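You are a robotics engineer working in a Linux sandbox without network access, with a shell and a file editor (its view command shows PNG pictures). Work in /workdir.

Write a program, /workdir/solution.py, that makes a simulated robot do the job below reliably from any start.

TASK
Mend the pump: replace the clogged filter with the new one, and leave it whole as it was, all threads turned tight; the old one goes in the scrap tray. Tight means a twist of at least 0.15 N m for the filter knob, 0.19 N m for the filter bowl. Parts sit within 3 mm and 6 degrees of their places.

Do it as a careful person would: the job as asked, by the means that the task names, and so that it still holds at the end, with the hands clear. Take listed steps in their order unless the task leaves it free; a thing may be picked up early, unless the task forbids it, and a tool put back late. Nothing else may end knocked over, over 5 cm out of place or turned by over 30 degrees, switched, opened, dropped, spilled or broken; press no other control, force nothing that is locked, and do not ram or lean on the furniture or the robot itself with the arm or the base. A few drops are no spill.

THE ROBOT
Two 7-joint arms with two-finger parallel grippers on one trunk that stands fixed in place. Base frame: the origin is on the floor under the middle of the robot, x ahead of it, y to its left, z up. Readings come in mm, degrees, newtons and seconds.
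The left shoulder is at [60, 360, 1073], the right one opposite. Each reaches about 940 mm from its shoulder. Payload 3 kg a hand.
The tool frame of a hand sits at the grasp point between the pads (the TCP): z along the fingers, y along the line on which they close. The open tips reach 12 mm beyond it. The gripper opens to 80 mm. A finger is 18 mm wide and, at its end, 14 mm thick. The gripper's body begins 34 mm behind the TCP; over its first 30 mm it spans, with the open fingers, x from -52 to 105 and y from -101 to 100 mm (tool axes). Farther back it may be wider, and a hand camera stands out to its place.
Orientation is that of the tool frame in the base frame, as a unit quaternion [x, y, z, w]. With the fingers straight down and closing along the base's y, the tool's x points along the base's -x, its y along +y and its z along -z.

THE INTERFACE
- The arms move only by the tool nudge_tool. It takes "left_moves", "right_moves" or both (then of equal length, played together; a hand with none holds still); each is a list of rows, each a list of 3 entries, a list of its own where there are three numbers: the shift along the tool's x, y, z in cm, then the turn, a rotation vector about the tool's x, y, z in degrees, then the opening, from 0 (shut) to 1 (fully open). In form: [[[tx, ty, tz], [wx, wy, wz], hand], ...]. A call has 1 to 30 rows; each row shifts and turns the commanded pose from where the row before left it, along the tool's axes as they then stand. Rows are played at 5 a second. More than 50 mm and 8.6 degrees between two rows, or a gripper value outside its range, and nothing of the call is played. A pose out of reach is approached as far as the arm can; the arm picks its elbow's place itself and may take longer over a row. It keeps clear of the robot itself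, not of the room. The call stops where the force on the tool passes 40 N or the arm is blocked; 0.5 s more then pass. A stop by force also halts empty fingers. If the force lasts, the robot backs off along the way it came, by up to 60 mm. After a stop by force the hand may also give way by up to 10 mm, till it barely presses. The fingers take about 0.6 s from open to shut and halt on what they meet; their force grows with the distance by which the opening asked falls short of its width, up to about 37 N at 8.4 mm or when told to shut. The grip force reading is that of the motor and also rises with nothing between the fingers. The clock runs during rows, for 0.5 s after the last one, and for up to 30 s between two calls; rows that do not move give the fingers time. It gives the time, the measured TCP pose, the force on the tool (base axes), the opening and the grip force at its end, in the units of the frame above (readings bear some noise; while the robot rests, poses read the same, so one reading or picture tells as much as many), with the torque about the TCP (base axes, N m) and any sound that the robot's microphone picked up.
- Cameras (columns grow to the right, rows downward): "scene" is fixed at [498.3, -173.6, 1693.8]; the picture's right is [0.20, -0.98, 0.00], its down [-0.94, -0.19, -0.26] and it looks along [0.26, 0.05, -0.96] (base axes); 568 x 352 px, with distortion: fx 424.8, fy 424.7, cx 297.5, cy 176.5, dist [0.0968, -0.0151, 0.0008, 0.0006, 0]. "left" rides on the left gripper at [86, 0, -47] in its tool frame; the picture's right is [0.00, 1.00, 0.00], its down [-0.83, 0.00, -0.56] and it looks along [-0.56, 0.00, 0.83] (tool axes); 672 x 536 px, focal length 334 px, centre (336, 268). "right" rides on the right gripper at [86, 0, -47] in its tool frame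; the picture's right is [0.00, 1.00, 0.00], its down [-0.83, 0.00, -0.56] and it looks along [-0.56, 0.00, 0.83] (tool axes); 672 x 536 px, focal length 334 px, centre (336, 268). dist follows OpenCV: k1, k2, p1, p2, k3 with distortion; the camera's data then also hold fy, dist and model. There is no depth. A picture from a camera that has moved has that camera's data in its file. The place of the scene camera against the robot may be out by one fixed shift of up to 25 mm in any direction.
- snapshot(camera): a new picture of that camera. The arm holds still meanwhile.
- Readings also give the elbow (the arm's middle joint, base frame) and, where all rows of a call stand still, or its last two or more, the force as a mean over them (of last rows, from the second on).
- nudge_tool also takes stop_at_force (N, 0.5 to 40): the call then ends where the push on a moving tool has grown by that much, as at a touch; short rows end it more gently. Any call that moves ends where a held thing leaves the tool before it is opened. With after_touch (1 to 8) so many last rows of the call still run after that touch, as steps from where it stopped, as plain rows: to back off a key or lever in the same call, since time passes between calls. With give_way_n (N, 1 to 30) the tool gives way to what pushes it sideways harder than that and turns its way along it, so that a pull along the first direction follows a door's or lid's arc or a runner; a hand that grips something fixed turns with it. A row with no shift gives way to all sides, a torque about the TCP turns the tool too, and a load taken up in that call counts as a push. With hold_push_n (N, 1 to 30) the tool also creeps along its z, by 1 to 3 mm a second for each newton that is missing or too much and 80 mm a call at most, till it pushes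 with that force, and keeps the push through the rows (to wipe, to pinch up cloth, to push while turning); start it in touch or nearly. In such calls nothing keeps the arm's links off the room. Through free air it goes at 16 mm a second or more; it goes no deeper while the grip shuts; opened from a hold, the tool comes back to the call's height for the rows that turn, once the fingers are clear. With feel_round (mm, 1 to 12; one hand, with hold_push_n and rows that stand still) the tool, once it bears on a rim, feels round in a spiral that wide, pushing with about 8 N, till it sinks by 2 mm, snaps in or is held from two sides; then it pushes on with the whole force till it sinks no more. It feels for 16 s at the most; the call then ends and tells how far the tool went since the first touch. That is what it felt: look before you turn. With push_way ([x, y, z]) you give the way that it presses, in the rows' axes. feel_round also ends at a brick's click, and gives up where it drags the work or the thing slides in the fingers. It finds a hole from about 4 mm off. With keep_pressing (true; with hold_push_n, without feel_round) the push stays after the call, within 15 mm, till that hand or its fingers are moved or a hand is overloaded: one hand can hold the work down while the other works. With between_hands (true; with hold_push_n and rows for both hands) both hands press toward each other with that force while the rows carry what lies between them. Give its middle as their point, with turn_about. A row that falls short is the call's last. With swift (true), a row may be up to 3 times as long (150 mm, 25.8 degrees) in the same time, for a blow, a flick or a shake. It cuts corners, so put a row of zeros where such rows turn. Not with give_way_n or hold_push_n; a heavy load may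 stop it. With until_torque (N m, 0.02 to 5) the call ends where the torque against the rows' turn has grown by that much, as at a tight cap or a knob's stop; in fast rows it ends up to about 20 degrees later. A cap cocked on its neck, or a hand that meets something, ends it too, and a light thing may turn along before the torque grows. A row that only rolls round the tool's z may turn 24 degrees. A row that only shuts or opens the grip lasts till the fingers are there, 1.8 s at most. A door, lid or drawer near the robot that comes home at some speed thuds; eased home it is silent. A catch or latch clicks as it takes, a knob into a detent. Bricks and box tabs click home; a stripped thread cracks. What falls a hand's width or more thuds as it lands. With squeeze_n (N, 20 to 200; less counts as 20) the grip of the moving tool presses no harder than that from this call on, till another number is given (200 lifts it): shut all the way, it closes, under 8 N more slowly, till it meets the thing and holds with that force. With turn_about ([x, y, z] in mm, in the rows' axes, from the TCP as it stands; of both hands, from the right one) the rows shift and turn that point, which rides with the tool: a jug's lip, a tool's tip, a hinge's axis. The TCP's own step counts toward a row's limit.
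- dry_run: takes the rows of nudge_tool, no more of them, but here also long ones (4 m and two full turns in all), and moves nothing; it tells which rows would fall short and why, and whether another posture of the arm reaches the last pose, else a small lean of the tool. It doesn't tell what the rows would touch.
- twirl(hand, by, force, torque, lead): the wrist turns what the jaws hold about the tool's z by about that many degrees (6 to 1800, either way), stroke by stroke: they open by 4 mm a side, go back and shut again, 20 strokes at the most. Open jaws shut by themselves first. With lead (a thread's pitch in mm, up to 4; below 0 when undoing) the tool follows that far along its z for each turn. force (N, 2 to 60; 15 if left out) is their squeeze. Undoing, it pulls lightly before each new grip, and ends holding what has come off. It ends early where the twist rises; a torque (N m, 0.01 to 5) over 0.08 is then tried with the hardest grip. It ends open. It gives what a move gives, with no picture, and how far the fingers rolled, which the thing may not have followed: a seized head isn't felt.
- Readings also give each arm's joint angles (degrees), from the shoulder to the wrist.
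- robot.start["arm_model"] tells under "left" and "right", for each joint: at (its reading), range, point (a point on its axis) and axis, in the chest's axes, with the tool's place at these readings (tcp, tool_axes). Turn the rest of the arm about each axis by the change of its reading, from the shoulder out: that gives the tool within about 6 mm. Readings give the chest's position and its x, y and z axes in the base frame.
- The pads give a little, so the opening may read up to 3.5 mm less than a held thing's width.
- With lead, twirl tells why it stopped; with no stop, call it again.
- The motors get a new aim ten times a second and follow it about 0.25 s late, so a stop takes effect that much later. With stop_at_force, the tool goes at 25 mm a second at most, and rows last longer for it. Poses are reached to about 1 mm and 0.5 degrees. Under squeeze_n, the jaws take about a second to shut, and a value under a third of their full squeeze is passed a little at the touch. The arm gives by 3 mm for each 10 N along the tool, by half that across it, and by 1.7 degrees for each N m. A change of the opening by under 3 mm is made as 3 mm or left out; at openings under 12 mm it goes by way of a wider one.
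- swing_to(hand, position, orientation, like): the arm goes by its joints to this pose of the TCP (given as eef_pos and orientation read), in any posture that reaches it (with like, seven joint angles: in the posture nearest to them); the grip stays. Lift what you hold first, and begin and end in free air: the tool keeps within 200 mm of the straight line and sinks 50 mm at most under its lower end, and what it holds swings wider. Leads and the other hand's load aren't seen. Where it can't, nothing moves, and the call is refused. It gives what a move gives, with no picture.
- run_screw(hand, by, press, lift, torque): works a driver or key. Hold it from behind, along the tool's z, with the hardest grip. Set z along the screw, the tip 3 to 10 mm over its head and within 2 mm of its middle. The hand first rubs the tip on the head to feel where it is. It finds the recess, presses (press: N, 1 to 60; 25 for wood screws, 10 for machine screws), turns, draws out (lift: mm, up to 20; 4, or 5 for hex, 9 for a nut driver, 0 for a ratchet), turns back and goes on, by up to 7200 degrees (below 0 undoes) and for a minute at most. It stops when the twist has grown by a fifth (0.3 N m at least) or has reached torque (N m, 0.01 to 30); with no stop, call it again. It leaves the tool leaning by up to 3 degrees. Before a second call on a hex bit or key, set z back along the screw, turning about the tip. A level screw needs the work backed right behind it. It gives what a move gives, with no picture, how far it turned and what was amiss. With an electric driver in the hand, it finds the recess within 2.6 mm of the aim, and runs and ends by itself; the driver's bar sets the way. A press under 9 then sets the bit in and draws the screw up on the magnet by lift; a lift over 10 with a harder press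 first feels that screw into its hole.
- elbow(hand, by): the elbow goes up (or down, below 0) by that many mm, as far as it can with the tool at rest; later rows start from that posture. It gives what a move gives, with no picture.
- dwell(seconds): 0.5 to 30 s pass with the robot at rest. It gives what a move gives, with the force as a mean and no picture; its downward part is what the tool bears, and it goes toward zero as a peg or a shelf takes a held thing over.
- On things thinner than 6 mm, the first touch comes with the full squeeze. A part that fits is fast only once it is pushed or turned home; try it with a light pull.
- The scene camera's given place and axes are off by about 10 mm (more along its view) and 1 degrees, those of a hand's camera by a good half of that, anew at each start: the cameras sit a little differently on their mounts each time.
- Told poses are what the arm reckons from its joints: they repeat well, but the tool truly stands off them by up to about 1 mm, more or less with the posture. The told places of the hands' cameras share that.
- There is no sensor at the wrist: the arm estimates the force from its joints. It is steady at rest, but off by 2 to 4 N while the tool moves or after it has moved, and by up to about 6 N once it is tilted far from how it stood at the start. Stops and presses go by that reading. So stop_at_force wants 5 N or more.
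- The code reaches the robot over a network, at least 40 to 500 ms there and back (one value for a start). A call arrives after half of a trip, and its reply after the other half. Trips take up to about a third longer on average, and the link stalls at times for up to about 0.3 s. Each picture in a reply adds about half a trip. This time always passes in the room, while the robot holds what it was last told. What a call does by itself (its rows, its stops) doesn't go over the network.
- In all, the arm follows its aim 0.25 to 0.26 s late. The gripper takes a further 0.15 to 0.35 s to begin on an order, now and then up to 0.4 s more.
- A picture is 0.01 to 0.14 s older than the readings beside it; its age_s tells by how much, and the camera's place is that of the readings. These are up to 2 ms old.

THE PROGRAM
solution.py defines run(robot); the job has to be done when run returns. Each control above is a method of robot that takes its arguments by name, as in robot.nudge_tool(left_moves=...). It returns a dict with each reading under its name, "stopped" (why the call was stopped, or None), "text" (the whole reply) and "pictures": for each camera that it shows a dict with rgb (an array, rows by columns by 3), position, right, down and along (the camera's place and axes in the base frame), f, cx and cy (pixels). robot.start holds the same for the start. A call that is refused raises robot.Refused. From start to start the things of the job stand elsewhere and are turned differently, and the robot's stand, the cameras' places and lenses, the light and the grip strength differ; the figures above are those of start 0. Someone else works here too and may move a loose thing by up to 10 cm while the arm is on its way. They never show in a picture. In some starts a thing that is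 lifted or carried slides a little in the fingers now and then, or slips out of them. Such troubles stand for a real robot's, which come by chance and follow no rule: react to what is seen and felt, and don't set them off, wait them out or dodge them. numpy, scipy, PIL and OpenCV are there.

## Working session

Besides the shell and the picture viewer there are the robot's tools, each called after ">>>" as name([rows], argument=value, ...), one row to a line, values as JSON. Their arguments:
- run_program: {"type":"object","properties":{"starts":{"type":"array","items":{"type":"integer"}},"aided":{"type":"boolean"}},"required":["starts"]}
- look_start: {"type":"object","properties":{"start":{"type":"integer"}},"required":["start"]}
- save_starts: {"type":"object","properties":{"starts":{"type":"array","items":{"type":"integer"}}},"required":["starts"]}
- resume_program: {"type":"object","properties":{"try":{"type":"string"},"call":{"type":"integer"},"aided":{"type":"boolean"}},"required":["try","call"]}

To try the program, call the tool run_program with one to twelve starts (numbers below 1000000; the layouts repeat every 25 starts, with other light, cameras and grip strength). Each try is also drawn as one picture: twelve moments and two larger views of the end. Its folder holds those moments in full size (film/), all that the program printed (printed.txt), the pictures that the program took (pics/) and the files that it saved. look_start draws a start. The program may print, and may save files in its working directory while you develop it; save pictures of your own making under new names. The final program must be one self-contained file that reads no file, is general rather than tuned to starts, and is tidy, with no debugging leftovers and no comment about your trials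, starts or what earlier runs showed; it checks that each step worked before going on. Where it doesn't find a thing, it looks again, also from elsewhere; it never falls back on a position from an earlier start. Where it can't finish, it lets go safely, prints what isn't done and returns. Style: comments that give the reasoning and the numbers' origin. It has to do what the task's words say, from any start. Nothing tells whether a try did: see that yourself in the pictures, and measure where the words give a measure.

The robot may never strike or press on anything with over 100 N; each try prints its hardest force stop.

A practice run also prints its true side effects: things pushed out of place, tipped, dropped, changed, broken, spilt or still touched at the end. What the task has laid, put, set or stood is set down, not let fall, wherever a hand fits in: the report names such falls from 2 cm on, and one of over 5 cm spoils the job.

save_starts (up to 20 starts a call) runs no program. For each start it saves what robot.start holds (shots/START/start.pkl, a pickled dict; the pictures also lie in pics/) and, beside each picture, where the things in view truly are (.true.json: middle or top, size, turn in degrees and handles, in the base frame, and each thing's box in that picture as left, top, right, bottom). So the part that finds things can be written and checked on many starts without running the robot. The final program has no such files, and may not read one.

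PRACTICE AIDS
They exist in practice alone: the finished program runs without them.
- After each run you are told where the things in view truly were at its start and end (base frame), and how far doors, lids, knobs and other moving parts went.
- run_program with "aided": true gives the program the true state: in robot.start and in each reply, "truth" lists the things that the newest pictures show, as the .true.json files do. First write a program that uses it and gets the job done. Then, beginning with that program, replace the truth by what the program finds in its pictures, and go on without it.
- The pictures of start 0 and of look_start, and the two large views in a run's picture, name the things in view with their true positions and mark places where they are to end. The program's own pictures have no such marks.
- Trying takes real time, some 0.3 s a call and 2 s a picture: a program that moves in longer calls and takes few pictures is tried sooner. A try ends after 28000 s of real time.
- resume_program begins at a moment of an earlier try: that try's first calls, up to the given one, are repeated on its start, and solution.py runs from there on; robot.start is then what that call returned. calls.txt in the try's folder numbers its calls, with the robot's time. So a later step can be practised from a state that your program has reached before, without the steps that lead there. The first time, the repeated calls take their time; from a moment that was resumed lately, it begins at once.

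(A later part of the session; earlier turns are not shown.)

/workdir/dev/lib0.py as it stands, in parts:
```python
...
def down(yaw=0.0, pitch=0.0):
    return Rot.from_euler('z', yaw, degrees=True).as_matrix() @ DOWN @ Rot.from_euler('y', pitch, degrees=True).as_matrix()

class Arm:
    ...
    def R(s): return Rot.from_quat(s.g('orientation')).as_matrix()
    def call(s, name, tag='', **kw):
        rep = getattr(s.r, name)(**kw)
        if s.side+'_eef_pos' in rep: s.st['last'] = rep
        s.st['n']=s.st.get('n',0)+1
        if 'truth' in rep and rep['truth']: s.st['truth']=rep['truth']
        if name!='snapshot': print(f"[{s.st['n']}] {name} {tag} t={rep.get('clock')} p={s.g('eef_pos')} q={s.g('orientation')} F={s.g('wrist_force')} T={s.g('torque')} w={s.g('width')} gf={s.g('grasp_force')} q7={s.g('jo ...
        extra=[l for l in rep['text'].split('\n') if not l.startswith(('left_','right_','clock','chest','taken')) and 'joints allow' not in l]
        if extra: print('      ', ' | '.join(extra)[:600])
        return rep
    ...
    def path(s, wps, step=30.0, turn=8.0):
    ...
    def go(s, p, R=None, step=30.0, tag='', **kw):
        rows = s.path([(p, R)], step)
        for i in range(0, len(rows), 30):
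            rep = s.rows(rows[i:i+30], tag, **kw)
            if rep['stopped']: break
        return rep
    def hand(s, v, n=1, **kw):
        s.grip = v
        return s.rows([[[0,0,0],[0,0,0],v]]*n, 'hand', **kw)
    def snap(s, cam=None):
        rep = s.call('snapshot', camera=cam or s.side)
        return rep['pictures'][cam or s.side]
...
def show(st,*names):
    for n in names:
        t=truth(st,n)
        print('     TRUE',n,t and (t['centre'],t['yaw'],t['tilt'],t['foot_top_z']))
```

```bash
cd /workdir && cat > dev/e3.py <<'EOF'
def yaw_of(R): return np.degrees(np.arctan2(-R[1,0],-R[0,0]))
def goy(a,p,yaw,step=30):
    # roll via yaw 90 to stay inside the wrist's range
    y0=yaw_of(a.R)
    if y0<-100: y0+=360
    wps=[]; n=int(abs(yaw-y0)//90)+1; p0=a.p
    for i in range(1,n+1): wps.append((p0+(np.array(p)-p0)*i/n,down(y0+(yaw-y0)*i/n)))
    rows=a.path(wps,step)
    for i in range(0,len(rows),30): rep=a.rows(rows[i:i+30])
    return rep
def run(robot):
    st={'last':robot.start,'truth':robot.start['truth']}
    a=Arm(robot,'right',st); a.grip=0.0
    b=np.array([706,-163.0])
    a.go(a.p+[0,0,15],step=5); a.snap(); show(st,'filter bowl')
    a.go(a.p+[0,0,80],step=15); a.snap(); show(st,'filter bowl')
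    goy(a,[600,-400,950],0); a.snap()
    a.go([600,-400,810],down()); a.snap(); show(st,'filter bowl')
    a.go([600,-400,780],down(),step=3,stop_at_force=6); a.snap(); show(st,'filter bowl')
    a.hand(1.0)
    a.go(a.p+[0,0,80]); a.snap(); show(st,'filter bowl')
    a.go([600,-400,950],down()); a.snap()
    a.go([706,-163,930],down()); a.snap()
    a.go([706,-163,890],down()); a.snap()
    a.grip=0.6
    a.go([706,-163,866],down(),step=10); a.snap()
    a.call('twirl',hand='right',by=-360,force=20,lead=-2)
    a.snap(); show(st,'filter knob','clogged filter')
    r=a.call('twirl',hand='right',by=-1500,force=20,lead=-2)
    a.snap(); show(st,'filter knob','clogged filter')
    a.grip=0.0
    a.go(a.p+[0,0,30],step=5); a.snap(); show(st,'filter knob','clogged filter')
    a.go(a.p+[0,0,40],step=15)
    goy(a,[600,-520,950],0)
    a.go([600,-520,770],down()); a.snap(); show(st,'filter knob')
    a.go([600,-520,740],down(),step=3,stop_at_force=6); a.snap(); show(st,'filter knob')
    a.hand(0.7)
    a.go(a.p+[0,0,50]); a.snap(); show(st,'filter knob')
    a.go([600,-520,950],down())
    a.go([706,-163,920],down()); a.snap()
    a.go([706,-163,880],down()); a.snap()
    a.go([706,-163,846],down(),step=10); a.snap()
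    a.hand(0.0,squeeze_n=20); a.snap(); show(st,'clogged filter')
    a.go(a.p+[0,0,20],step=5); a.snap(); show(st,'clogged filter')
    a.go(a.p+[0,0,60],step=10); a.snap(); show(st,'clogged filter')
    a.go([636,-163,900],down()); a.snap()
EOF
cat dev/lib0.py dev/e3.py > solution.py
```

```text
(no output)
```

>>> resume_program(try="004_start0", call=29, aided=true)

```text
start 0: the program ran to its end; ended at 243 s after 51 calls; force stops 0; side effects: none; picture: runs/005_start0/film.png
truly, at the start (base frame, mm): vacuum therapy pump middle [723.0, -132.0, 802.0], turned -118.0 degrees; filter middle [770.0, -367.0, 764.0], turned -110.0 degrees; filter knob middle [706.0, -163.0, 861.0], turned -118.0 degrees; filter bowl middle [706.0, -163.0, 844.0], turned -118.0 degrees; clogged filter middle [706.0, -163.0, 834.0], turned -118.0 degrees; scrap top [759.0, 73.0, 744.0], turned -87.0 degrees; scrap tray middle [759.0, 73.0, 754.0], turned -87.0 degrees
truly, at the end (base frame, mm): vacuum therapy pump middle [614.0, -521.0, 802.0], turned -1.0 degrees; filter middle [770.0, -367.0, 764.0], turned -110.0 degrees; filter knob middle [650.0, -522.0, 865.0], turned 78.0 degrees; filter bowl middle [538.0, -418.0, 777.0], turned 33.0 degrees; clogged filter middle [650.0, -521.0, 834.0], turned -25.0 degrees; scrap top [759.0, 73.0, 744.0], turned -87.0 degrees; scrap tray middle [759.0, 73.0, 754.0], turned -87.0 degrees; spares tray middle [832.0, -358.0, 746.0], turned -110.0 degrees; leaflet middle [1069.0, -177.0, 873.0], turned -90.0 degrees
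ol; the commanded pose is now the measured one
     TRUE filter knob ([650.0, -522.0, 865.0], 78.0, 0, [857.0, 872.0])
[32] nudge_tool  t=219.7 p=[601.7, -520.7, 826.8] q=[0.002, 1.0, -0.001, 0.0] F=[-0.6, -0.4, 1.5] T=[0.02, -0.16, -0.01] w=0.0 gf=25.8 q7=-10.1 stop=stopped in row 2 (right hand): the force on the tool changed by as much as was asked; the commanded pose now lies on the row's line, as far along as the tool got
       stopped in row 2 (right hand): the force on the tool changed by as much as was asked; the commanded pose now lies on the row's line, as far along as the tool got
     TRUE filter knob ([650.0, -522.0, 865.0], 78.0, 0, [857.0, 872.0])
[34] nudge_tool hand t=222.5 p=[601.9, -520.6, 826.7] q=[0.001, 1.0, -0.001, 0.002] F=[0.9, -0.1, 2.9] T=[-0.01, -0.12, -0.01] w=56.3 gf=0.0 q7=-10.2 stop=None
[35] nudge_tool  t=223.7 p=[601.0, -520.8, 875.4] q=[0.002, 1.0, -0.001, 0.0] F=[1.1, -0.8, 0.2] T=[0.06, 0.04, -0.07] w=56.3 gf=0.0 q7=-11.8 stop=None
     TRUE filter knob ([650.0, -522.0, 865.0], 78.0, 0, [857.0, 872.0])
[37] nudge_tool  t=225.5 p=[601.0, -519.8, 950.7] q=[0.002, 1.0, -0.001, 0.001] F=[0.4, 0.2, -1.5] T=[0.02, 0.13, -0.06] w=56.3 gf=0.0 q7=-13.8 stop=None
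[38] nudge_tool  t=228.9 p=[703.8, -162.8, 919.9] q=[-0.002, 1.0, -0.002, 0.0] F=[-0.5, -0.6, 0.1] T=[0.08, -0.14, -0.11] w=56.3 gf=0.2 q7=25.2 stop=None
[40] nudge_tool  t=230.5 p=[705.2, -161.7, 880.5] q=[-0.003, 1.0, 0.003, -0.004] F=[-0.2, -2.5, 1.5] T=[0.3, -0.08, 0.04] w=56.3 gf=0.0 q7=25.3 stop=None
[42] nudge_tool  t=232.5 p=[706.6, -163.6, 846.5] q=[0.002, 1.0, 0.0, 0.002] F=[-0.2, -1.1, 2.1] T=[0.14, 0.0, -0.06] w=56.3 gf=0.1 q7=26.7 stop=None
[44] nudge_tool hand t=236.3 p=[706.5, -163.7, 845.9] q=[0.003, 1.0, 0.0, 0.002] F=[-0.5, -1.1, 2.2] T=[0.12, -0.02, -0.07] w=0.0 gf=1.3 q7=26.7 stop=None
     TRUE clogged filter ([650.0, -521.0, 834.0], -25.0, 0, [814.0, 854.0])
[46] nudge_tool  t=238.3 p=[706.6, -163.7, 866.0] q=[0.003, 1.0, 0.0, 0.002] F=[-0.2, -1.5, -1.9] T=[0.21, 0.05, -0.09] w=0.0 gf=1.1 q7=26.3 stop=None
     TRUE clogged filter ([650.0, -521.0, 834.0], -25.0, 0, [814.0, 854.0])
[48] nudge_tool  t=240.8 p=[706.2, -163.7, 925.4] q=[0.003, 1.0, 0.0, 0.002] F=[1.3, -0.6, -1.0] T=[0.0, 0.11, 0.02] w=0.0 gf=1.2 q7=24.9 stop=None
     TRUE clogged filter ([650.0, -521.0, 834.0], -25.0, 0, [814.0, 854.0])
[50] nudge_tool  t=242.6 p=[636.2, -163.9, 900.4] q=[-0.002, 1.0, -0.001, 0.0] F=[1.5, 1.0, -0.3] T=[0.01, 0.14, -0.04] w=0.0 gf=1.1 q7=26.6 stop=None
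```

```bash
cd /workdir && head -48 runs/005_start0/printed.txt | cut -c1-260; ls runs/005_start0/pics | tr '\n' ' '
```

```text
[1] nudge_tool  t=89.3 p=[706.1, -163.7, 888.7] q=[0.904, 0.427, 0.001, 0.001] F=[0.1, -0.8, -2.6] T=[0.06, 0.04, -0.02] w=54.2 gf=37.0 q7=-192.6 stop=None
     TRUE filter bowl ([706.0, -164.0, 870.0], -69.0, 0, [833.0, 908.0])
[3] nudge_tool  t=91.7 p=[705.5, -163.8, 968.8] q=[0.904, 0.427, 0.001, 0.0] F=[0.5, -0.3, -1.4] T=[0.06, 0.0, -0.07] w=54.6 gf=37.6 q7=-195.3 stop=None
     TRUE filter bowl ([705.0, -164.0, 950.0], -69.0, 0, [913.0, 988.0])
[5] nudge_tool  t=98.9 p=[601.5, -399.7, 950.9] q=[-0.003, 1.0, -0.001, 0.002] F=[-0.6, -0.6, 0.0] T=[0.07, -0.19, -0.05] w=54.6 gf=37.2 q7=-2.1 stop=None
[7] nudge_tool  t=101.1 p=[600.0, -399.6, 810.1] q=[0.001, 1.0, -0.001, 0.001] F=[-0.4, -1.4, -0.2] T=[0.07, -0.07, -0.03] w=54.6 gf=36.8 q7=4.7 stop=None
     TRUE filter bowl ([600.0, -400.0, 792.0], 60.0, 0, [754.0, 829.0])
[9] nudge_tool  t=103.8 p=[600.2, -400.7, 795.8] q=[0.002, 1.0, 0.0, 0.0] F=[-0.1, -0.6, 2.2] T=[0.03, -0.12, 0.02] w=54.6 gf=37.3 q7=5.2 stop=stopped in row 7 (right hand): the force on the tool changed by as much as was asked; the commanded pose now lies on 
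       stopped in row 7 (right hand): the force on the tool changed by as much as was asked; the commanded pose now lies on the row's line, as far along as the tool got
     TRUE filter bowl ([600.0, -401.0, 778.0], 60.0, 0, [740.0, 815.0])
[11] nudge_tool hand t=105.4 p=[600.2, -400.7, 795.8] q=[0.002, 1.0, 0.0, 0.0] F=[0.2, -0.5, 1.9] T=[0.03, -0.12, 0.01] w=79.4 gf=0.1 q7=5.2 stop=None
[12] nudge_tool  t=106.9 p=[599.4, -400.4, 876.3] q=[0.002, 1.0, 0.0, 0.0] F=[0.9, -0.8, -1.4] T=[0.0, 0.03, -0.04] w=79.4 gf=0.0 q7=1.4 stop=None
     TRUE filter bowl ([600.0, -401.0, 777.0], 60.0, 0, [740.0, 815.0])
[14] nudge_tool  t=108.8 p=[600.4, -400.4, 950.1] q=[0.002, 1.0, 0.0, 0.0] F=[1.1, -0.7, -0.5] T=[0.02, 0.06, 0.01] w=79.4 gf=0.0 q7=-1.5 stop=None
[16] nudge_tool  t=111.8 p=[705.0, -162.3, 929.5] q=[-0.002, 1.0, -0.002, -0.002] F=[-1.0, -2.3, 0.3] T=[0.14, -0.19, -0.02] w=79.4 gf=0.1 q7=24.4 stop=None
[18] nudge_tool  t=113.5 p=[706.1, -162.8, 890.3] q=[-0.001, 1.0, 0.003, 0.001] F=[0.1, -1.6, -0.7] T=[0.15, -0.11, 0.07] w=79.4 gf=0.0 q7=25.7 stop=None
[20] nudge_tool  t=115.3 p=[706.0, -162.7, 865.9] q=[-0.002, 1.0, 0.003, 0.0] F=[0.0, -0.1, 0.8] T=[-0.03, -0.05, 0.06] w=47.6 gf=0.0 q7=26.1 stop=None
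[22] twirl  t=141.2 p=[706.8, -163.4, 867.2] q=[1.0, 0.001, -0.002, 0.002] F=[-0.1, -1.3, 0.6] T=[0.14, -0.03, -0.16] w=42.3 gf=0.0 q7=-141.6 stop=None
       fingers rolled: -360.0 | strokes: 3
     TRUE filter knob ([706.0, -163.0, 862.0], -117.0, 0, [855.0, 870.0])
     TRUE clogged filter ([706.0, -163.0, 834.0], -118.0, 0, [814.0, 854.0])
[24] twirl  t=204.2 p=[705.9, -163.0, 871.3] q=[0.904, 0.427, 0.003, 0.006] F=[0.4, 0.6, 0.6] T=[-0.04, -0.01, 0.04] w=42.7 gf=0.0 q7=-191.3 stop=None
       fingers rolled: -770.0 | strokes: 5
     TRUE filter knob ([706.0, -163.0, 865.0], -63.0, 0, [857.0, 872.0])
     TRUE clogged filter ([706.0, -163.0, 834.0], -118.0, 0, [814.0, 854.0])
[26] nudge_tool  t=206.6 p=[706.6, -163.7, 901.6] q=[0.904, 0.427, 0.001, 0.007] F=[-1.5, 0.1, -15.2] T=[-0.01, -0.11, -0.02] w=25.9 gf=36.9 q7=-192.4 stop=None
     TRUE filter knob ([706.0, -164.0, 888.0], -58.0, 13, [877.0, 900.0])
     TRUE clogged filter ([703.0, -170.0, 858.0], -117.0, 13, [835.0, 882.0])
[28] nudge_tool  t=209.2 p=[706.8, -163.6, 941.4] q=[0.904, 0.427, 0.003, 0.006] F=[-0.6, -0.3, -19.0] T=[-0.1, -0.22, -0.05] w=25.5 gf=37.1 q7=-193.8 stop=None
[29] nudge_tool  t=216.0 p=[599.3, -519.6, 950.4] q=[-0.001, 1.0, 0.002, -0.003] F=[0.0, 0.2, -18.2] T=[0.07, -0.08, -0.13] w=25.5 gf=37.1 q7=-14.6 stop=None
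[30] nudge_tool  t=218.0 p=[601.5, -520.7, 826.9] q=[0.001, 1.0, -0.002, 0.0] F=[-0.3, -0.6, 0.6] T=[0.07, -0.04, -0.05] w=0.0 gf=25.2 q7=-10.1 stop=stopped in row 6 (right hand): the held thing left the tool; the commanded pose is now the measured one
       stopped in row 6 (right hand): the held thing left the tool; the commanded pose is now the measured one
     TRUE filter knob ([650.0, -522.0, 865.0], 78.0, 0, [857.0, 872.0])
[32] nudge_tool  t=219.7 p=[601.7, -520.7, 826.8] q=[0.002, 1.0, -0.001, 0.0] F=[-0.6, -0.4, 1.5] T=[0.02, -0.16, -0.01] w=0.0 gf=25.8 q7=-10.1 stop=stopped in row 2 (right hand): the force on the tool changed by as much as was asked; the commanded pose now li
       stopped in row 2 (right hand): the force on the tool changed by as much as was asked; the commanded pose now lies on the row's line, as far along as the tool got
     TRUE filter knob ([650.0, -522.0, 865.0], 78.0, 0, [857.0, 872.0])
[34] nudge_tool hand t=222.5 p=[601.9, -520.6, 826.7] q=[0.001, 1.0, -0.001, 0.002] F=[0.9, -0.1, 2.9] T=[-0.01, -0.12, -0.01] w=56.3 gf=0.0 q7=-10.2 stop=None
[35] nudge_tool  t=223.7 p=[601.0, -520.8, 875.4] q=[0.002, 1.0, -0.001, 0.0] F=[1.1, -0.8, 0.2] T=[0.06, 0.04, -0.07] w=56.3 gf=0.0 q7=-11.8 stop=None
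     TRUE filter knob ([650.0, -522.0, 865.0], 78.0, 0, [857.0, 872.0])
[37] nudge_tool  t=225.5 p=[601.0, -519.8, 950.7] q=[0.002, 1.0, -0.001, 0.001] F=[0.4, 0.2, -1.5] T=[0.02, 0.13, -0.06] w=56.3 gf=0.0 q7=-13.8 stop=None
[38] nudge_tool  t=228.9 p=[703.8, -162.8, 919.9] q=[-0.002, 1.0, -0.002, 0.0] F=[-0.5, -0.6, 0.1] T=[0.08, -0.14, -0.11] w=56.3 gf=0.2 q7=25.2 stop=None
[40] nudge_tool  t=230.5 p=[705.2, -161.7, 880.5] q=[-0.003, 1.0, 0.003, -0.004] F=[-0.2, -2.5, 1.5] T=[0.3, -0.08, 0.04] w=56.3 gf=0.0 q7=25.3 stop=None
[42] nudge_tool  t=232.5 p=[706.6, -163.6, 846.5] q=[0.002, 1.0, 0.0, 0.002] F=[-0.2, -1.1, 2.1] T=[0.14, 0.0, -0.06] w=56.3 gf=0.1 q7=26.7 stop=None
[44] nudge_tool hand t=236.3 p=[706.5, -163.7, 845.9] q=[0.003, 1.0, 0.0, 0.002] F=[-0.5, -1.1, 2.2] T=[0.12, -0.02, -0.07] w=0.0 gf=1.3 q7=26.7 stop=None
     TRUE clogged filter ([650.0, -521.0, 834.0], -25.0, 0, [814.0, 854.0])
[46] nudge_tool  t=238.3 p=[706.6, -163.7, 866.0] q=[0.003, 1.0, 0.0, 0.002] F=[-0.2, -1.5, -1.9] T=[0.21, 0.05, -0.09] w=0.0 gf=1.1 q7=26.3 stop=None
     TRUE clogged filter ([650.0, -521.0, 834.0], -25.0, 0, [814.0, 854.0])
[48] nudge_tool  t=240.8 p=[706.2, -163.7, 925.4] q=[0.003, 1.0, 0.0, 0.002] F=[1.3, -0.6, -1.0] T=[0.0, 0.11, 0.02] w=0.0 gf=1.2 q7=24.9 stop=None
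037_right.json 037_right.png 039_right.json 039_right.png 041_right.json 041_right.png 044_right.json 044_right.png 046_right.json 046_right.png 048_right.json 048_right.png 052_right.json 052_right.png 054_right.json 054_right.png 057_right.json 057_right.png 059_right.json 059_right.png 061_right.json 061_right.png 064_right.json 064_right.png 067_right.json 067_right.png 069_right.json 069_right.png 074_right.json 074_right.png 076_right.json 076_right.png 079_right.json 079_right.png 083_right.json 083_right.png 085_right.json 085_right.png 087_right.json 087_right.png 089_right.json 089_right.png 091_right.json 091_right.png 093_right.json 093_right.png 096_right.json 096_right.png 
```

View /workdir/runs/005_start0/film.png

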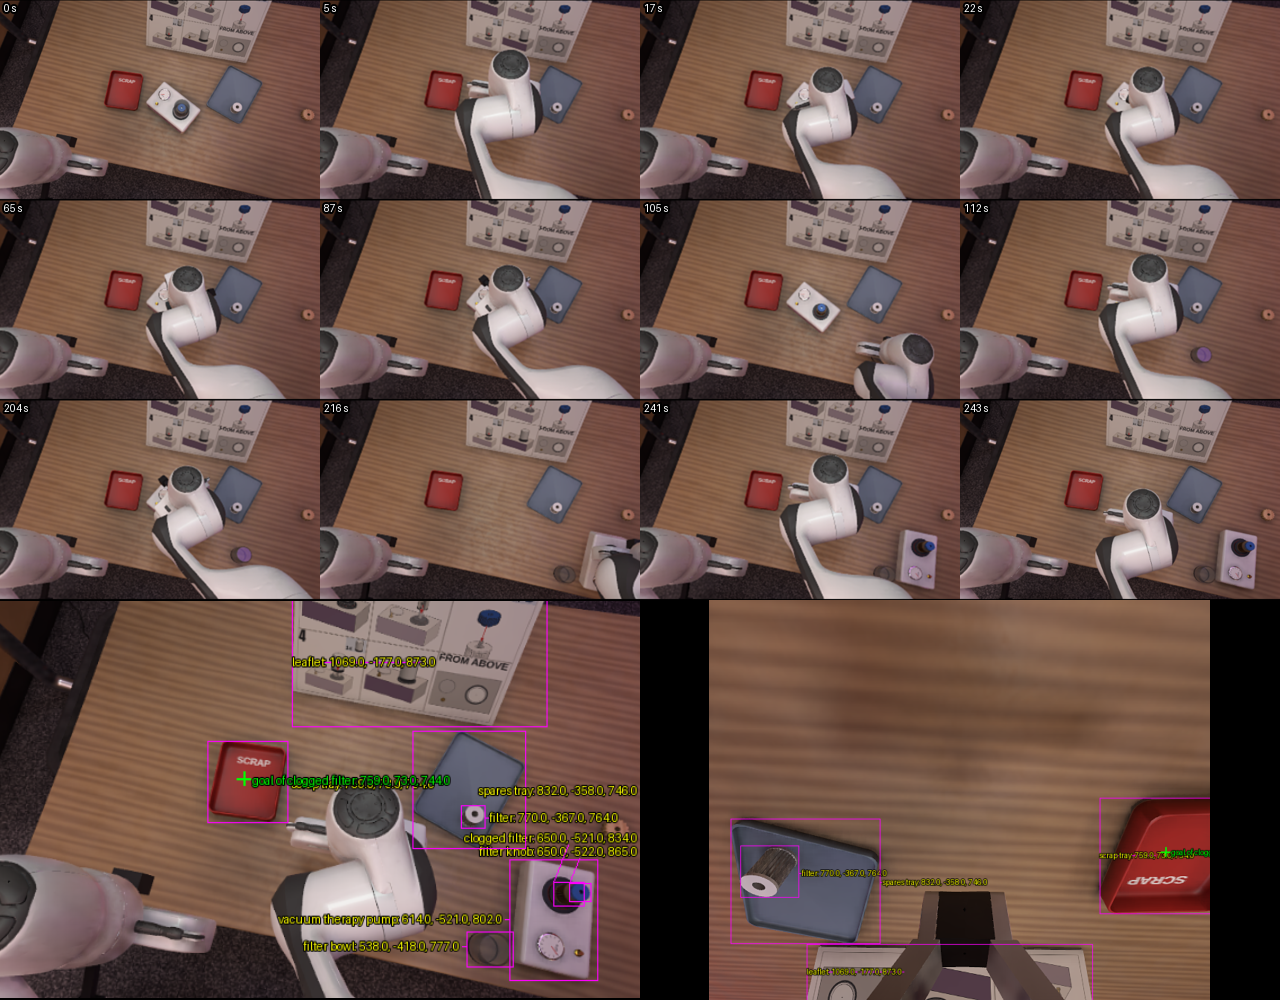

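```bash
cd /workdir && sed -n 50,57p runs/005_start0/calls.txt; cat >> dev/lib0.py <<'EOF'
def yaw_of(R): return np.degrees(np.arctan2(-R[1,0],-R[0,0]))
def goy(a,p,yaw,step=30):
    y0=yaw_of(a.R)
    if y0<-100: y0+=360
    wps=[]; n=int(abs(yaw-y0)//90)+1; p0=a.p
    for i in range(1,n+1): wps.append((p0+(np.array(p)-p0)*i/n,down(y0+(yaw-y0)*i/n)))
    rows=a.path(wps,step)
    for i in range(0,len(rows),30): rep=a.rows(rows[i:i+30])
    return rep
EOF
python3 - <<'EOF'
s=open('/workdir/dev/lib0.py').read()
s=s.replace("stop={rep.get('stopped')}","stop={str(rep.get('stopped'))[:60]}").replace("not l.startswith(('left_','right_','clock','chest','taken'))","not l.startswith(('left_','right_','clock','chest','taken','stopped in row'))")
open('/workdir/dev/lib0.py','w').write(s)
EOF
cat > dev/e4.py <<'EOF'
def run(robot):
    st={'last':robot.start,'truth':robot.start['truth']}
    a=Arm(robot,'right',st); a.grip=0.0
    for i in range(4):
        r=a.call('twirl',hand='right',by=-720,force=20,lead=-1.25)
        a.snap(); show(st,'filter knob')
        if r['stopped']: break
    a.go(a.p+[0,0,20],step=5,stop_at_force=8); a.snap(); show(st,'filter knob','clogged filter')
    a.go(a.p+[0,0,40],step=15)
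    goy(a,[600,-520,950],0)
    a.go([600,-520,770],down()); a.snap(); show(st,'filter knob')
    a.go([600,-520,740],down(),step=3,stop_at_force=6); a.snap(); show(st,'filter knob')
    a.hand(0.7)
    a.go(a.p+[0,0,50]); a.snap(); show(st,'filter knob')
    a.go([600,-520,950],down())
    a.go([706,-163,920],down()); a.snap()
    a.go([706,-163,880],down()); a.snap()
    a.go([706,-163,846],down(),step=10); a.snap()
    a.hand(0.0,squeeze_n=20); a.snap(); show(st,'clogged filter')
    a.go(a.p+[0,0,20],step=5); a.snap(); show(st,'clogged filter')
    a.go(a.p+[0,0,60],step=10); a.snap(); show(st,'clogged filter')
    a.go([636,-163,900],down()); a.snap()
EOF
cat dev/lib0.py dev/e4.py > solution.py
```

```text
50 115.5 s snapshot
51 141.2 s twirl
52 141.5 s snapshot
53 204.2 s twirl
54 204.5 s snapshot
55 206.6 s nudge_tool
56 206.9 s snapshot
57 209.2 s nudge_tool
```

>>> resume_program(try="005_start0", call=53, aided=true)

```text
start 0: the program ran to its end; ended at 336 s after 30 calls; force stops 0; side effects: vf old is still touched; picture: runs/006_start0/film.png
truly, at the start (base frame, mm): vacuum therapy pump middle [723.0, -132.0, 802.0], turned -118.0 degrees; filter middle [770.0, -367.0, 764.0], turned -110.0 degrees; filter knob middle [706.0, -163.0, 861.0], turned -118.0 degrees; filter bowl middle [706.0, -163.0, 844.0], turned -118.0 degrees; clogged filter middle [706.0, -163.0, 834.0], turned -118.0 degrees; scrap top [759.0, 73.0, 744.0], turned -87.0 degrees; scrap tray middle [759.0, 73.0, 754.0], turned -87.0 degrees
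truly, at the end (base frame, mm): vacuum therapy pump middle [723.0, -132.0, 802.0], turned -118.0 degrees; filter middle [770.0, -367.0, 764.0], turned -110.0 degrees; filter knob middle [601.0, -521.0, 747.0], turned 68.0 degrees; filter bowl middle [600.0, -393.0, 777.0], turned 59.0 degrees; clogged filter middle [637.0, -163.0, 889.0], turned -118.0 degrees; scrap top [759.0, 73.0, 744.0], turned -87.0 degrees; scrap tray middle [759.0, 73.0, 754.0], turned -87.0 degrees; spares tray middle [832.0, -358.0, 746.0], turned -110.0 degrees; leaflet middle [1069.0, -177.0, 873.0], turned -90.0 degrees
f=35.9 q7=-195.1 stop=None
[8] nudge_tool  t=310.0 p=[600.3, -520.1, 949.4] q=[0.0, 1.0, 0.0, -0.002] F=[1.3, 0.3, 1.3] T=[-0.13, 0.16, 0.02] w=25.9 gf=35.4 q7=-14.9 stop=None
[9] nudge_tool  t=312.1 p=[601.3, -520.1, 772.9] q=[-0.002, 1.0, 0.006, 0.004] F=[0.5, -1.5, 5.1] T=[0.45, -0.05, 0.02] w=25.9 gf=36.0 q7=-11.9 stop=None
     TRUE filter knob ([601.0, -519.0, 764.0], 72.0, 2, [756.0, 773.0])
[11] nudge_tool  t=313.8 p=[600.6, -520.4, 770.0] q=[-0.001, 1.0, 0.003, 0.004] F=[0.2, -0.5, -0.5] T=[-0.1, 0.0, 0.08] w=25.9 gf=35.3 q7=-11.2 stop=stopped in row 3 (right hand): the force on the tool changed
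     TRUE filter knob ([601.0, -519.0, 763.0], 72.0, 2, [755.0, 771.0])
[13] nudge_tool hand t=315.6 p=[601.3, -519.7, 770.4] q=[-0.001, 1.0, -0.003, 0.001] F=[-0.1, 0.0, -0.9] T=[-0.19, -0.05, 0.08] w=56.0 gf=0.0 q7=-10.4 stop=None
[14] nudge_tool  t=316.8 p=[600.1, -519.9, 820.1] q=[-0.001, 1.0, -0.003, 0.001] F=[1.3, -1.5, -0.7] T=[0.16, 0.18, -0.05] w=56.0 gf=0.0 q7=-11.6 stop=None
     TRUE filter knob ([601.0, -521.0, 747.0], 68.0, 0, [740.0, 755.0])
[16] nudge_tool  t=319.0 p=[600.7, -520.8, 950.4] q=[0.003, 1.0, 0.002, 0.002] F=[1.1, -0.1, -0.3] T=[0.04, 0.12, 0.0] w=56.0 gf=0.0 q7=-14.7 stop=None
[17] nudge_tool  t=322.4 p=[703.7, -162.9, 919.4] q=[0.0, 1.0, -0.002, 0.0] F=[1.5, -1.2, 1.0] T=[0.18, 0.04, -0.01] w=56.0 gf=0.1 q7=24.4 stop=None
[19] nudge_tool  t=324.0 p=[706.2, -162.4, 880.3] q=[0.0, 1.0, 0.0, 0.0] F=[-0.1, 0.5, 1.1] T=[-0.03, -0.01, 0.08] w=56.0 gf=0.1 q7=25.0 stop=None
[21] nudge_tool  t=326.0 p=[705.8, -163.0, 845.6] q=[0.0, 1.0, -0.001, 0.0] F=[0.4, -1.1, 1.9] T=[0.15, -0.04, 0.04] w=56.0 gf=0.0 q7=25.5 stop=None
[23] nudge_tool hand t=328.8 p=[705.9, -163.0, 845.9] q=[0.0, 1.0, -0.001, 0.0] F=[0.4, -0.9, 1.7] T=[0.11, -0.04, 0.04] w=33.6 gf=18.4 q7=25.5 stop=None
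     TRUE clogged filter ([706.0, -163.0, 834.0], -118.0, 0, [814.0, 854.0])
[25] nudge_tool  t=330.8 p=[705.8, -163.4, 865.6] q=[0.0, 1.0, 0.0, 0.0] F=[0.3, -2.0, -1.7] T=[0.15, 0.02, -0.12] w=33.6 gf=17.7 q7=25.1 stop=None
     TRUE clogged filter ([706.0, -163.0, 854.0], -118.0, 0, [834.0, 874.0])
[27] nudge_tool  t=333.2 p=[705.7, -163.8, 925.1] q=[0.0, 1.0, 0.0, 0.0] F=[1.0, -0.4, -0.9] T=[0.07, 0.08, -0.01] w=33.6 gf=18.5 q7=23.8 stop=None
     TRUE clogged filter ([706.0, -163.0, 913.0], -118.0, 0, [893.0, 933.0])
[29] nudge_tool  t=335.1 p=[636.7, -162.8, 900.5] q=[0.0, 1.0, -0.001, 0.0] F=[1.3, -0.9, -0.2] T=[0.03, 0.1, 0.11] w=33.6 gf=18.8 q7=26.0 stop=None
```

```bash
cd /workdir && head -14 runs/006_start0/printed.txt | cut -c1-220; cat > dev/mont.py <<'EOF'
import cv2,sys,numpy as np
# usage: mont.py out cols scale crop(x0,y0,x1,y1|-) files...
out,cols,sc,crop=sys.argv[1],int(sys.argv[2]),float(sys.argv[3]),sys.argv[4]
ims=[]
for f in sys.argv[5:]:
    im=cv2.imread(f)
    if crop!='-':
        x0,y0,x1,y1=map(int,crop.split(',')); im=im[y0:y1,x0:x1]
    im=cv2.resize(im,None,fx=sc,fy=sc,interpolation=cv2.INTER_AREA if sc<1 else cv2.INTER_CUBIC)
    cv2.putText(im,'/'.join(f.split('/')[-3::2])[:-4],(3,12),0,0.4,(0,255,255),1)
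    ims.append(im)
h=max(i.shape[0] for i in ims); w=max(i.shape[1] for i in ims)
ims=[cv2.copyMakeBorder(i,0,h-i.shape[0],0,w-i.shape[1],0) for i in ims]
while len(ims)%cols: ims.append(np.zeros_like(ims[0]))
cv2.imwrite(out,np.vstack([np.hstack(ims[i:i+cols]) for i in range(0,len(ims),cols)]))
EOF
ls runs/006_start0/pics/*.png | tr '\n' ' '; P=runs/005_start0/pics; Q=($(ls runs/006_start0/pics/*.png)); n=${#Q[@]}
python3 dev/mont.py /tmp/m.png 4 1 136,100,536,536 $P/046_right.png $P/052_right.png $P/057_right.png $P/061_right.png ${Q[$((n-9))]} ${Q[$((n-8))]} ${Q[$((n-7))]} ${Q[$((n-6))]} ${Q[$((n-5))]} ${Q[$((n-4))]} ${Q[$((n-2))]} ${Q[$((n-1))]}
```

```text
[1] twirl  t=266.9 p=[706.0, -163.2, 874.0] q=[0.905, 0.425, 0.009, 0.003] F=[1.5, 0.0, 0.2] T=[0.09, 0.22, -0.03] w=42.3 gf=0.1 q7=-192.2 stop=None
       fingers rolled: -720.0 | strokes: 5
     TRUE filter knob ([706.0, -163.0, 867.0], -58.0, 0, [859.0, 874.0])
[3] twirl  t=299.4 p=[705.8, -163.4, 881.0] q=[0.904, 0.427, 0.01, 0.0] F=[-0.8, 0.2, -1.4] T=[-0.02, -0.09, 0.01] w=26.2 gf=16.9 q7=-193.0 stop=it has come off its thread and is still held
       fingers rolled: -360.0 | strokes: 3 | stopped: it has come off its thread and is still held
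     TRUE filter knob ([706.0, -163.0, 874.0], -57.0, 1, [866.0, 881.0])
[5] nudge_tool  t=301.4 p=[705.6, -163.1, 900.5] q=[0.904, 0.427, 0.01, 0.0] F=[0.3, -0.4, -1.2] T=[0.05, 0.03, 0.1] w=25.9 gf=35.9 q7=-193.6 stop=None
     TRUE filter knob ([706.0, -163.0, 893.0], -57.0, 1, [885.0, 901.0])
     TRUE clogged filter ([706.0, -163.0, 834.0], -118.0, 0, [814.0, 854.0])
[7] nudge_tool  t=303.2 p=[705.1, -163.7, 940.9] q=[0.904, 0.427, 0.01, 0.0] F=[0.9, 0.1, -1.9] T=[0.03, 0.03, 0.02] w=25.9 gf=35.9 q7=-195.1 stop=None
[8] nudge_tool  t=310.0 p=[600.3, -520.1, 949.4] q=[0.0, 1.0, 0.0, -0.002] F=[1.3, 0.3, 1.3] T=[-0.13, 0.16, 0.02] w=25.9 gf=35.4 q7=-14.9 stop=None
[9] nudge_tool  t=312.1 p=[601.3, -520.1, 772.9] q=[-0.002, 1.0, 0.006, 0.004] F=[0.5, -1.5, 5.1] T=[0.45, -0.05, 0.02] w=25.9 gf=36.0 q7=-11.9 stop=None
     TRUE filter knob ([601.0, -519.0, 764.0], 72.0, 2, [756.0, 773.0])
[11] nudge_tool  t=313.8 p=[600.6, -520.4, 770.0] q=[-0.001, 1.0, 0.003, 0.004] F=[0.2, -0.5, -0.5] T=[-0.1, 0.0, 0.08] w=25.9 gf=35.3 q7=-11.2 stop=stopped in row 3 (right hand): the force on the tool changed
runs/006_start0/pics/071_right.png runs/006_start0/pics/074_right.png runs/006_start0/pics/076_right.png runs/006_start0/pics/080_right.png runs/006_start0/pics/082_right.png runs/006_start0/pics/086_right.png runs/006_start0/pics/089_right.png runs/006_start0/pics/091_right.png runs/006_start0/pics/093_right.png runs/006_start0/pics/095_right.png runs/006_start0/pics/097_right.png runs/006_start0/pics/100_right.png runs/006_start0/pics/102_right.png 
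```

View /tmp/m.png

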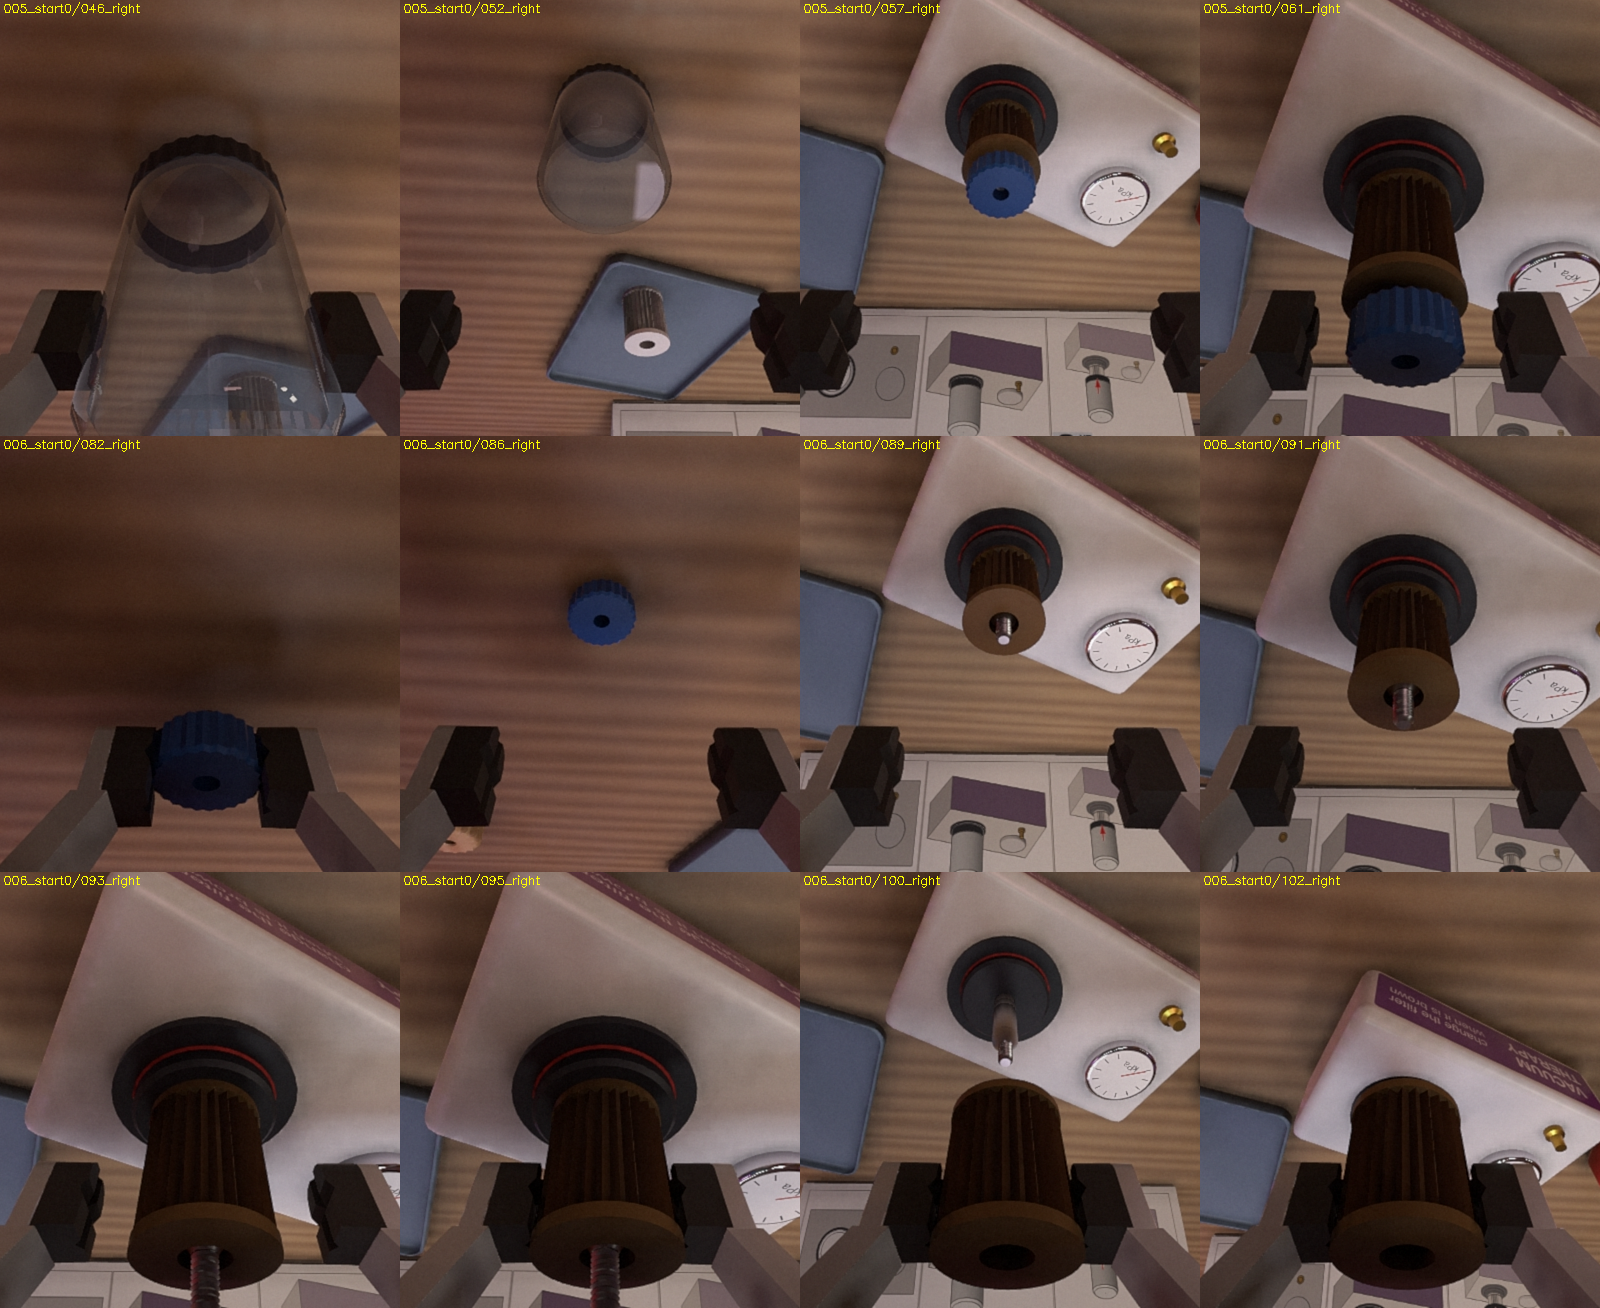

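```bash
cd /workdir && tail -2 runs/006_start0/calls.txt; cat > dev/e5.py <<'EOF'
def tilt(out_yaw,ang):
    # fingers leaning outward along heading out_yaw
    return down(out_yaw,-ang)
def run(robot):
    st={'last':robot.start,'truth':robot.start['truth']}
    a=Arm(robot,'right',st); a.grip=0.0
    a.go([636,-163,930],down())
    a.go([730,50,900],tilt(30,20)); a.snap()
    a.go([730,50,800],tilt(30,20)); a.snap(); show(st,'clogged filter')
    a.go([730,50,760],None,step=3,stop_at_force=7); a.snap(); show(st,'clogged filter')
    a.hand(0.65); a.snap(); show(st,'clogged filter')
    a.go(a.p+[0,0,100]); a.snap(); show(st,'clogged filter')
    a.go([700,0,960],down())
    a.go([770,-367,960],down())
    a.grip=0.8
    a.go([770,-367,820],down()); a.snap()
    a.go([770,-367,776],down(),step=10); a.snap()
    a.hand(0.0); a.snap(); show(st,'filter')
    a.go([770,-367,930],down()); a.snap(); show(st,'filter')
    a.go([706,-163,930],down()); a.snap(); show(st,'filter')
    a.go([706,-163,905],down(),step=8); a.snap(); show(st,'filter')
    a.go([706,-163,835],down(),step=3,stop_at_force=8); a.snap(); show(st,'filter')
    a.hand(0.7)
    a.go([706,-163,930],down()); a.snap(); show(st,'filter')
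    goy(a,[601,-521,930],90)
    a.go([601,-521,800],None); a.snap()
    a.go([601,-521,754],None,step=8,stop_at_force=8); a.snap()
    a.hand(0.0); a.snap(); show(st,'filter knob','filter bowl')
    a.go([601,-521,930]); 
    goy(a,[706,-163,930],90)
    a.go([706,-163,885],None,step=10); a.snap(); show(st,'filter knob')
    a.go([706,-163,860],None,step=2,stop_at_force=6); a.snap(); show(st,'filter knob')
EOF
cat dev/lib0.py dev/e5.py > solution.py
```

```text
82 335.1 s nudge_tool
83 335.3 s snapshot
```

>>> resume_program(try="006_start0", call=83, aided=true)

```text
start 0: the program ran to its end; ended at 400 s after 43 calls; force stops 0; side effects: vf knob is still touched; picture: runs/007_start0/film.png
truly, at the start (base frame, mm): vacuum therapy pump middle [723.0, -132.0, 802.0], turned -118.0 degrees; filter middle [770.0, -367.0, 764.0], turned -110.0 degrees; filter knob middle [706.0, -163.0, 861.0], turned -118.0 degrees; filter bowl middle [706.0, -163.0, 844.0], turned -118.0 degrees; clogged filter middle [706.0, -163.0, 834.0], turned -118.0 degrees; scrap top [759.0, 73.0, 744.0], turned -87.0 degrees; scrap tray middle [759.0, 73.0, 754.0], turned -87.0 degrees
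truly, at the end (base frame, mm): vacuum therapy pump middle [723.0, -132.0, 802.0], turned -118.0 degrees; filter middle [706.0, -163.0, 834.0], turned -109.0 degrees; filter knob middle [706.0, -163.0, 867.0], turned 67.0 degrees; filter bowl middle [600.0, -393.0, 777.0], turned 59.0 degrees; clogged filter middle [740.0, 56.0, 764.0], turned -89.0 degrees; scrap top [759.0, 73.0, 744.0], turned -87.0 degrees; spares tray middle [832.0, -358.0, 746.0], turned -110.0 degrees; scrap tray middle [759.0, 73.0, 754.0], turned -87.0 degrees; leaflet middle [1069.0, -177.0, 873.0], turned -90.0 degrees
 [898.0, 938.0])
[24] nudge_tool  t=368.2 p=[705.4, -163.1, 905.1] q=[0.003, 1.0, 0.002, 0.002] F=[-0.6, -0.2, 0.7] T=[0.02, -0.1, -0.04] w=32.5 gf=18.8 q7=34.4 stop=None
     TRUE filter ([706.0, -163.0, 894.0], -110.0, 1, [873.0, 914.0])
[26] nudge_tool  t=374.1 p=[706.5, -163.1, 845.6] q=[0.0, 1.0, -0.002, 0.003] F=[-1.0, -1.0, 1.0] T=[0.2, -0.06, -0.07] w=32.5 gf=17.9 q7=35.8 stop=stopped in row 23 (right hand): the force on the tool change
     TRUE filter ([706.0, -163.0, 834.0], -109.0, 0, [814.0, 854.0])
[28] nudge_tool hand t=375.7 p=[706.5, -163.1, 845.6] q=[-0.001, 1.0, -0.002, 0.003] F=[-1.1, -1.0, 0.8] T=[0.2, -0.06, -0.07] w=56.3 gf=0.0 q7=35.8 stop=None
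[29] nudge_tool  t=377.1 p=[705.9, -163.0, 929.8] q=[0.0, 1.0, -0.002, -0.002] F=[-0.2, 0.5, -0.9] T=[0.03, -0.09, 0.04] w=56.3 gf=0.0 q7=32.6 stop=None
     TRUE filter ([706.0, -163.0, 834.0], -109.0, 0, [814.0, 854.0])
[31] nudge_tool  t=381.1 p=[602.4, -520.6, 929.2] q=[0.71, -0.704, -0.001, -0.002] F=[0.4, 0.6, 0.1] T=[-0.05, 0.23, 0.02] w=56.3 gf=0.1 q7=-86.6 stop=None
[32] nudge_tool  t=382.9 p=[600.1, -520.4, 800.2] q=[0.708, -0.706, 0.0, -0.001] F=[-0.6, -0.7, 1.6] T=[0.16, -0.05, -0.01] w=56.3 gf=0.0 q7=-76.6 stop=None
[34] nudge_tool  t=385.9 p=[600.7, -521.8, 754.5] q=[0.708, -0.706, 0.0, -0.001] F=[-0.5, -0.2, 1.6] T=[0.01, -0.1, 0.1] w=56.3 gf=0.1 q7=-74.0 stop=None
[36] nudge_tool hand t=388.9 p=[600.6, -521.9, 754.2] q=[0.708, -0.706, 0.0, -0.001] F=[-0.1, -0.2, 0.8] T=[0.04, -0.05, 0.07] w=27.3 gf=18.1 q7=-74.0 stop=None
     TRUE filter knob ([601.0, -521.0, 748.0], 68.0, 0, [740.0, 755.0])
     TRUE filter bowl ([600.0, -393.0, 777.0], 59.0, 0, [740.0, 815.0])
[38] nudge_tool  t=391.5 p=[601.4, -520.6, 929.3] q=[0.708, -0.706, 0.0, -0.001] F=[-0.3, -1.5, 0.4] T=[0.18, -0.15, -0.01] w=27.3 gf=18.3 q7=-86.2 stop=None
[39] nudge_tool  t=394.9 p=[706.3, -163.4, 930.4] q=[0.708, -0.706, 0.001, -0.001] F=[0.0, -0.9, 1.1] T=[0.22, -0.05, -0.11] w=27.3 gf=17.7 q7=-51.7 stop=None
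[40] nudge_tool  t=396.7 p=[705.0, -163.0, 884.3] q=[0.708, -0.706, 0.0, -0.001] F=[0.0, -1.0, 3.0] T=[0.26, 0.02, 0.02] w=27.3 gf=17.7 q7=-50.4 stop=None
     TRUE filter knob ([705.0, -163.0, 878.0], 68.0, 0, [870.0, 886.0])
[42] nudge_tool  t=399.3 p=[705.9, -163.5, 874.1] q=[0.708, -0.706, -0.001, -0.001] F=[0.6, -2.1, 1.6] T=[0.23, 0.15, 0.1] w=27.3 gf=17.1 q7=-50.3 stop=stopped in row 7 (right hand): the force on the tool changed
     TRUE filter knob ([706.0, -163.0, 867.0], 67.0, 0, [860.0, 875.0])
```

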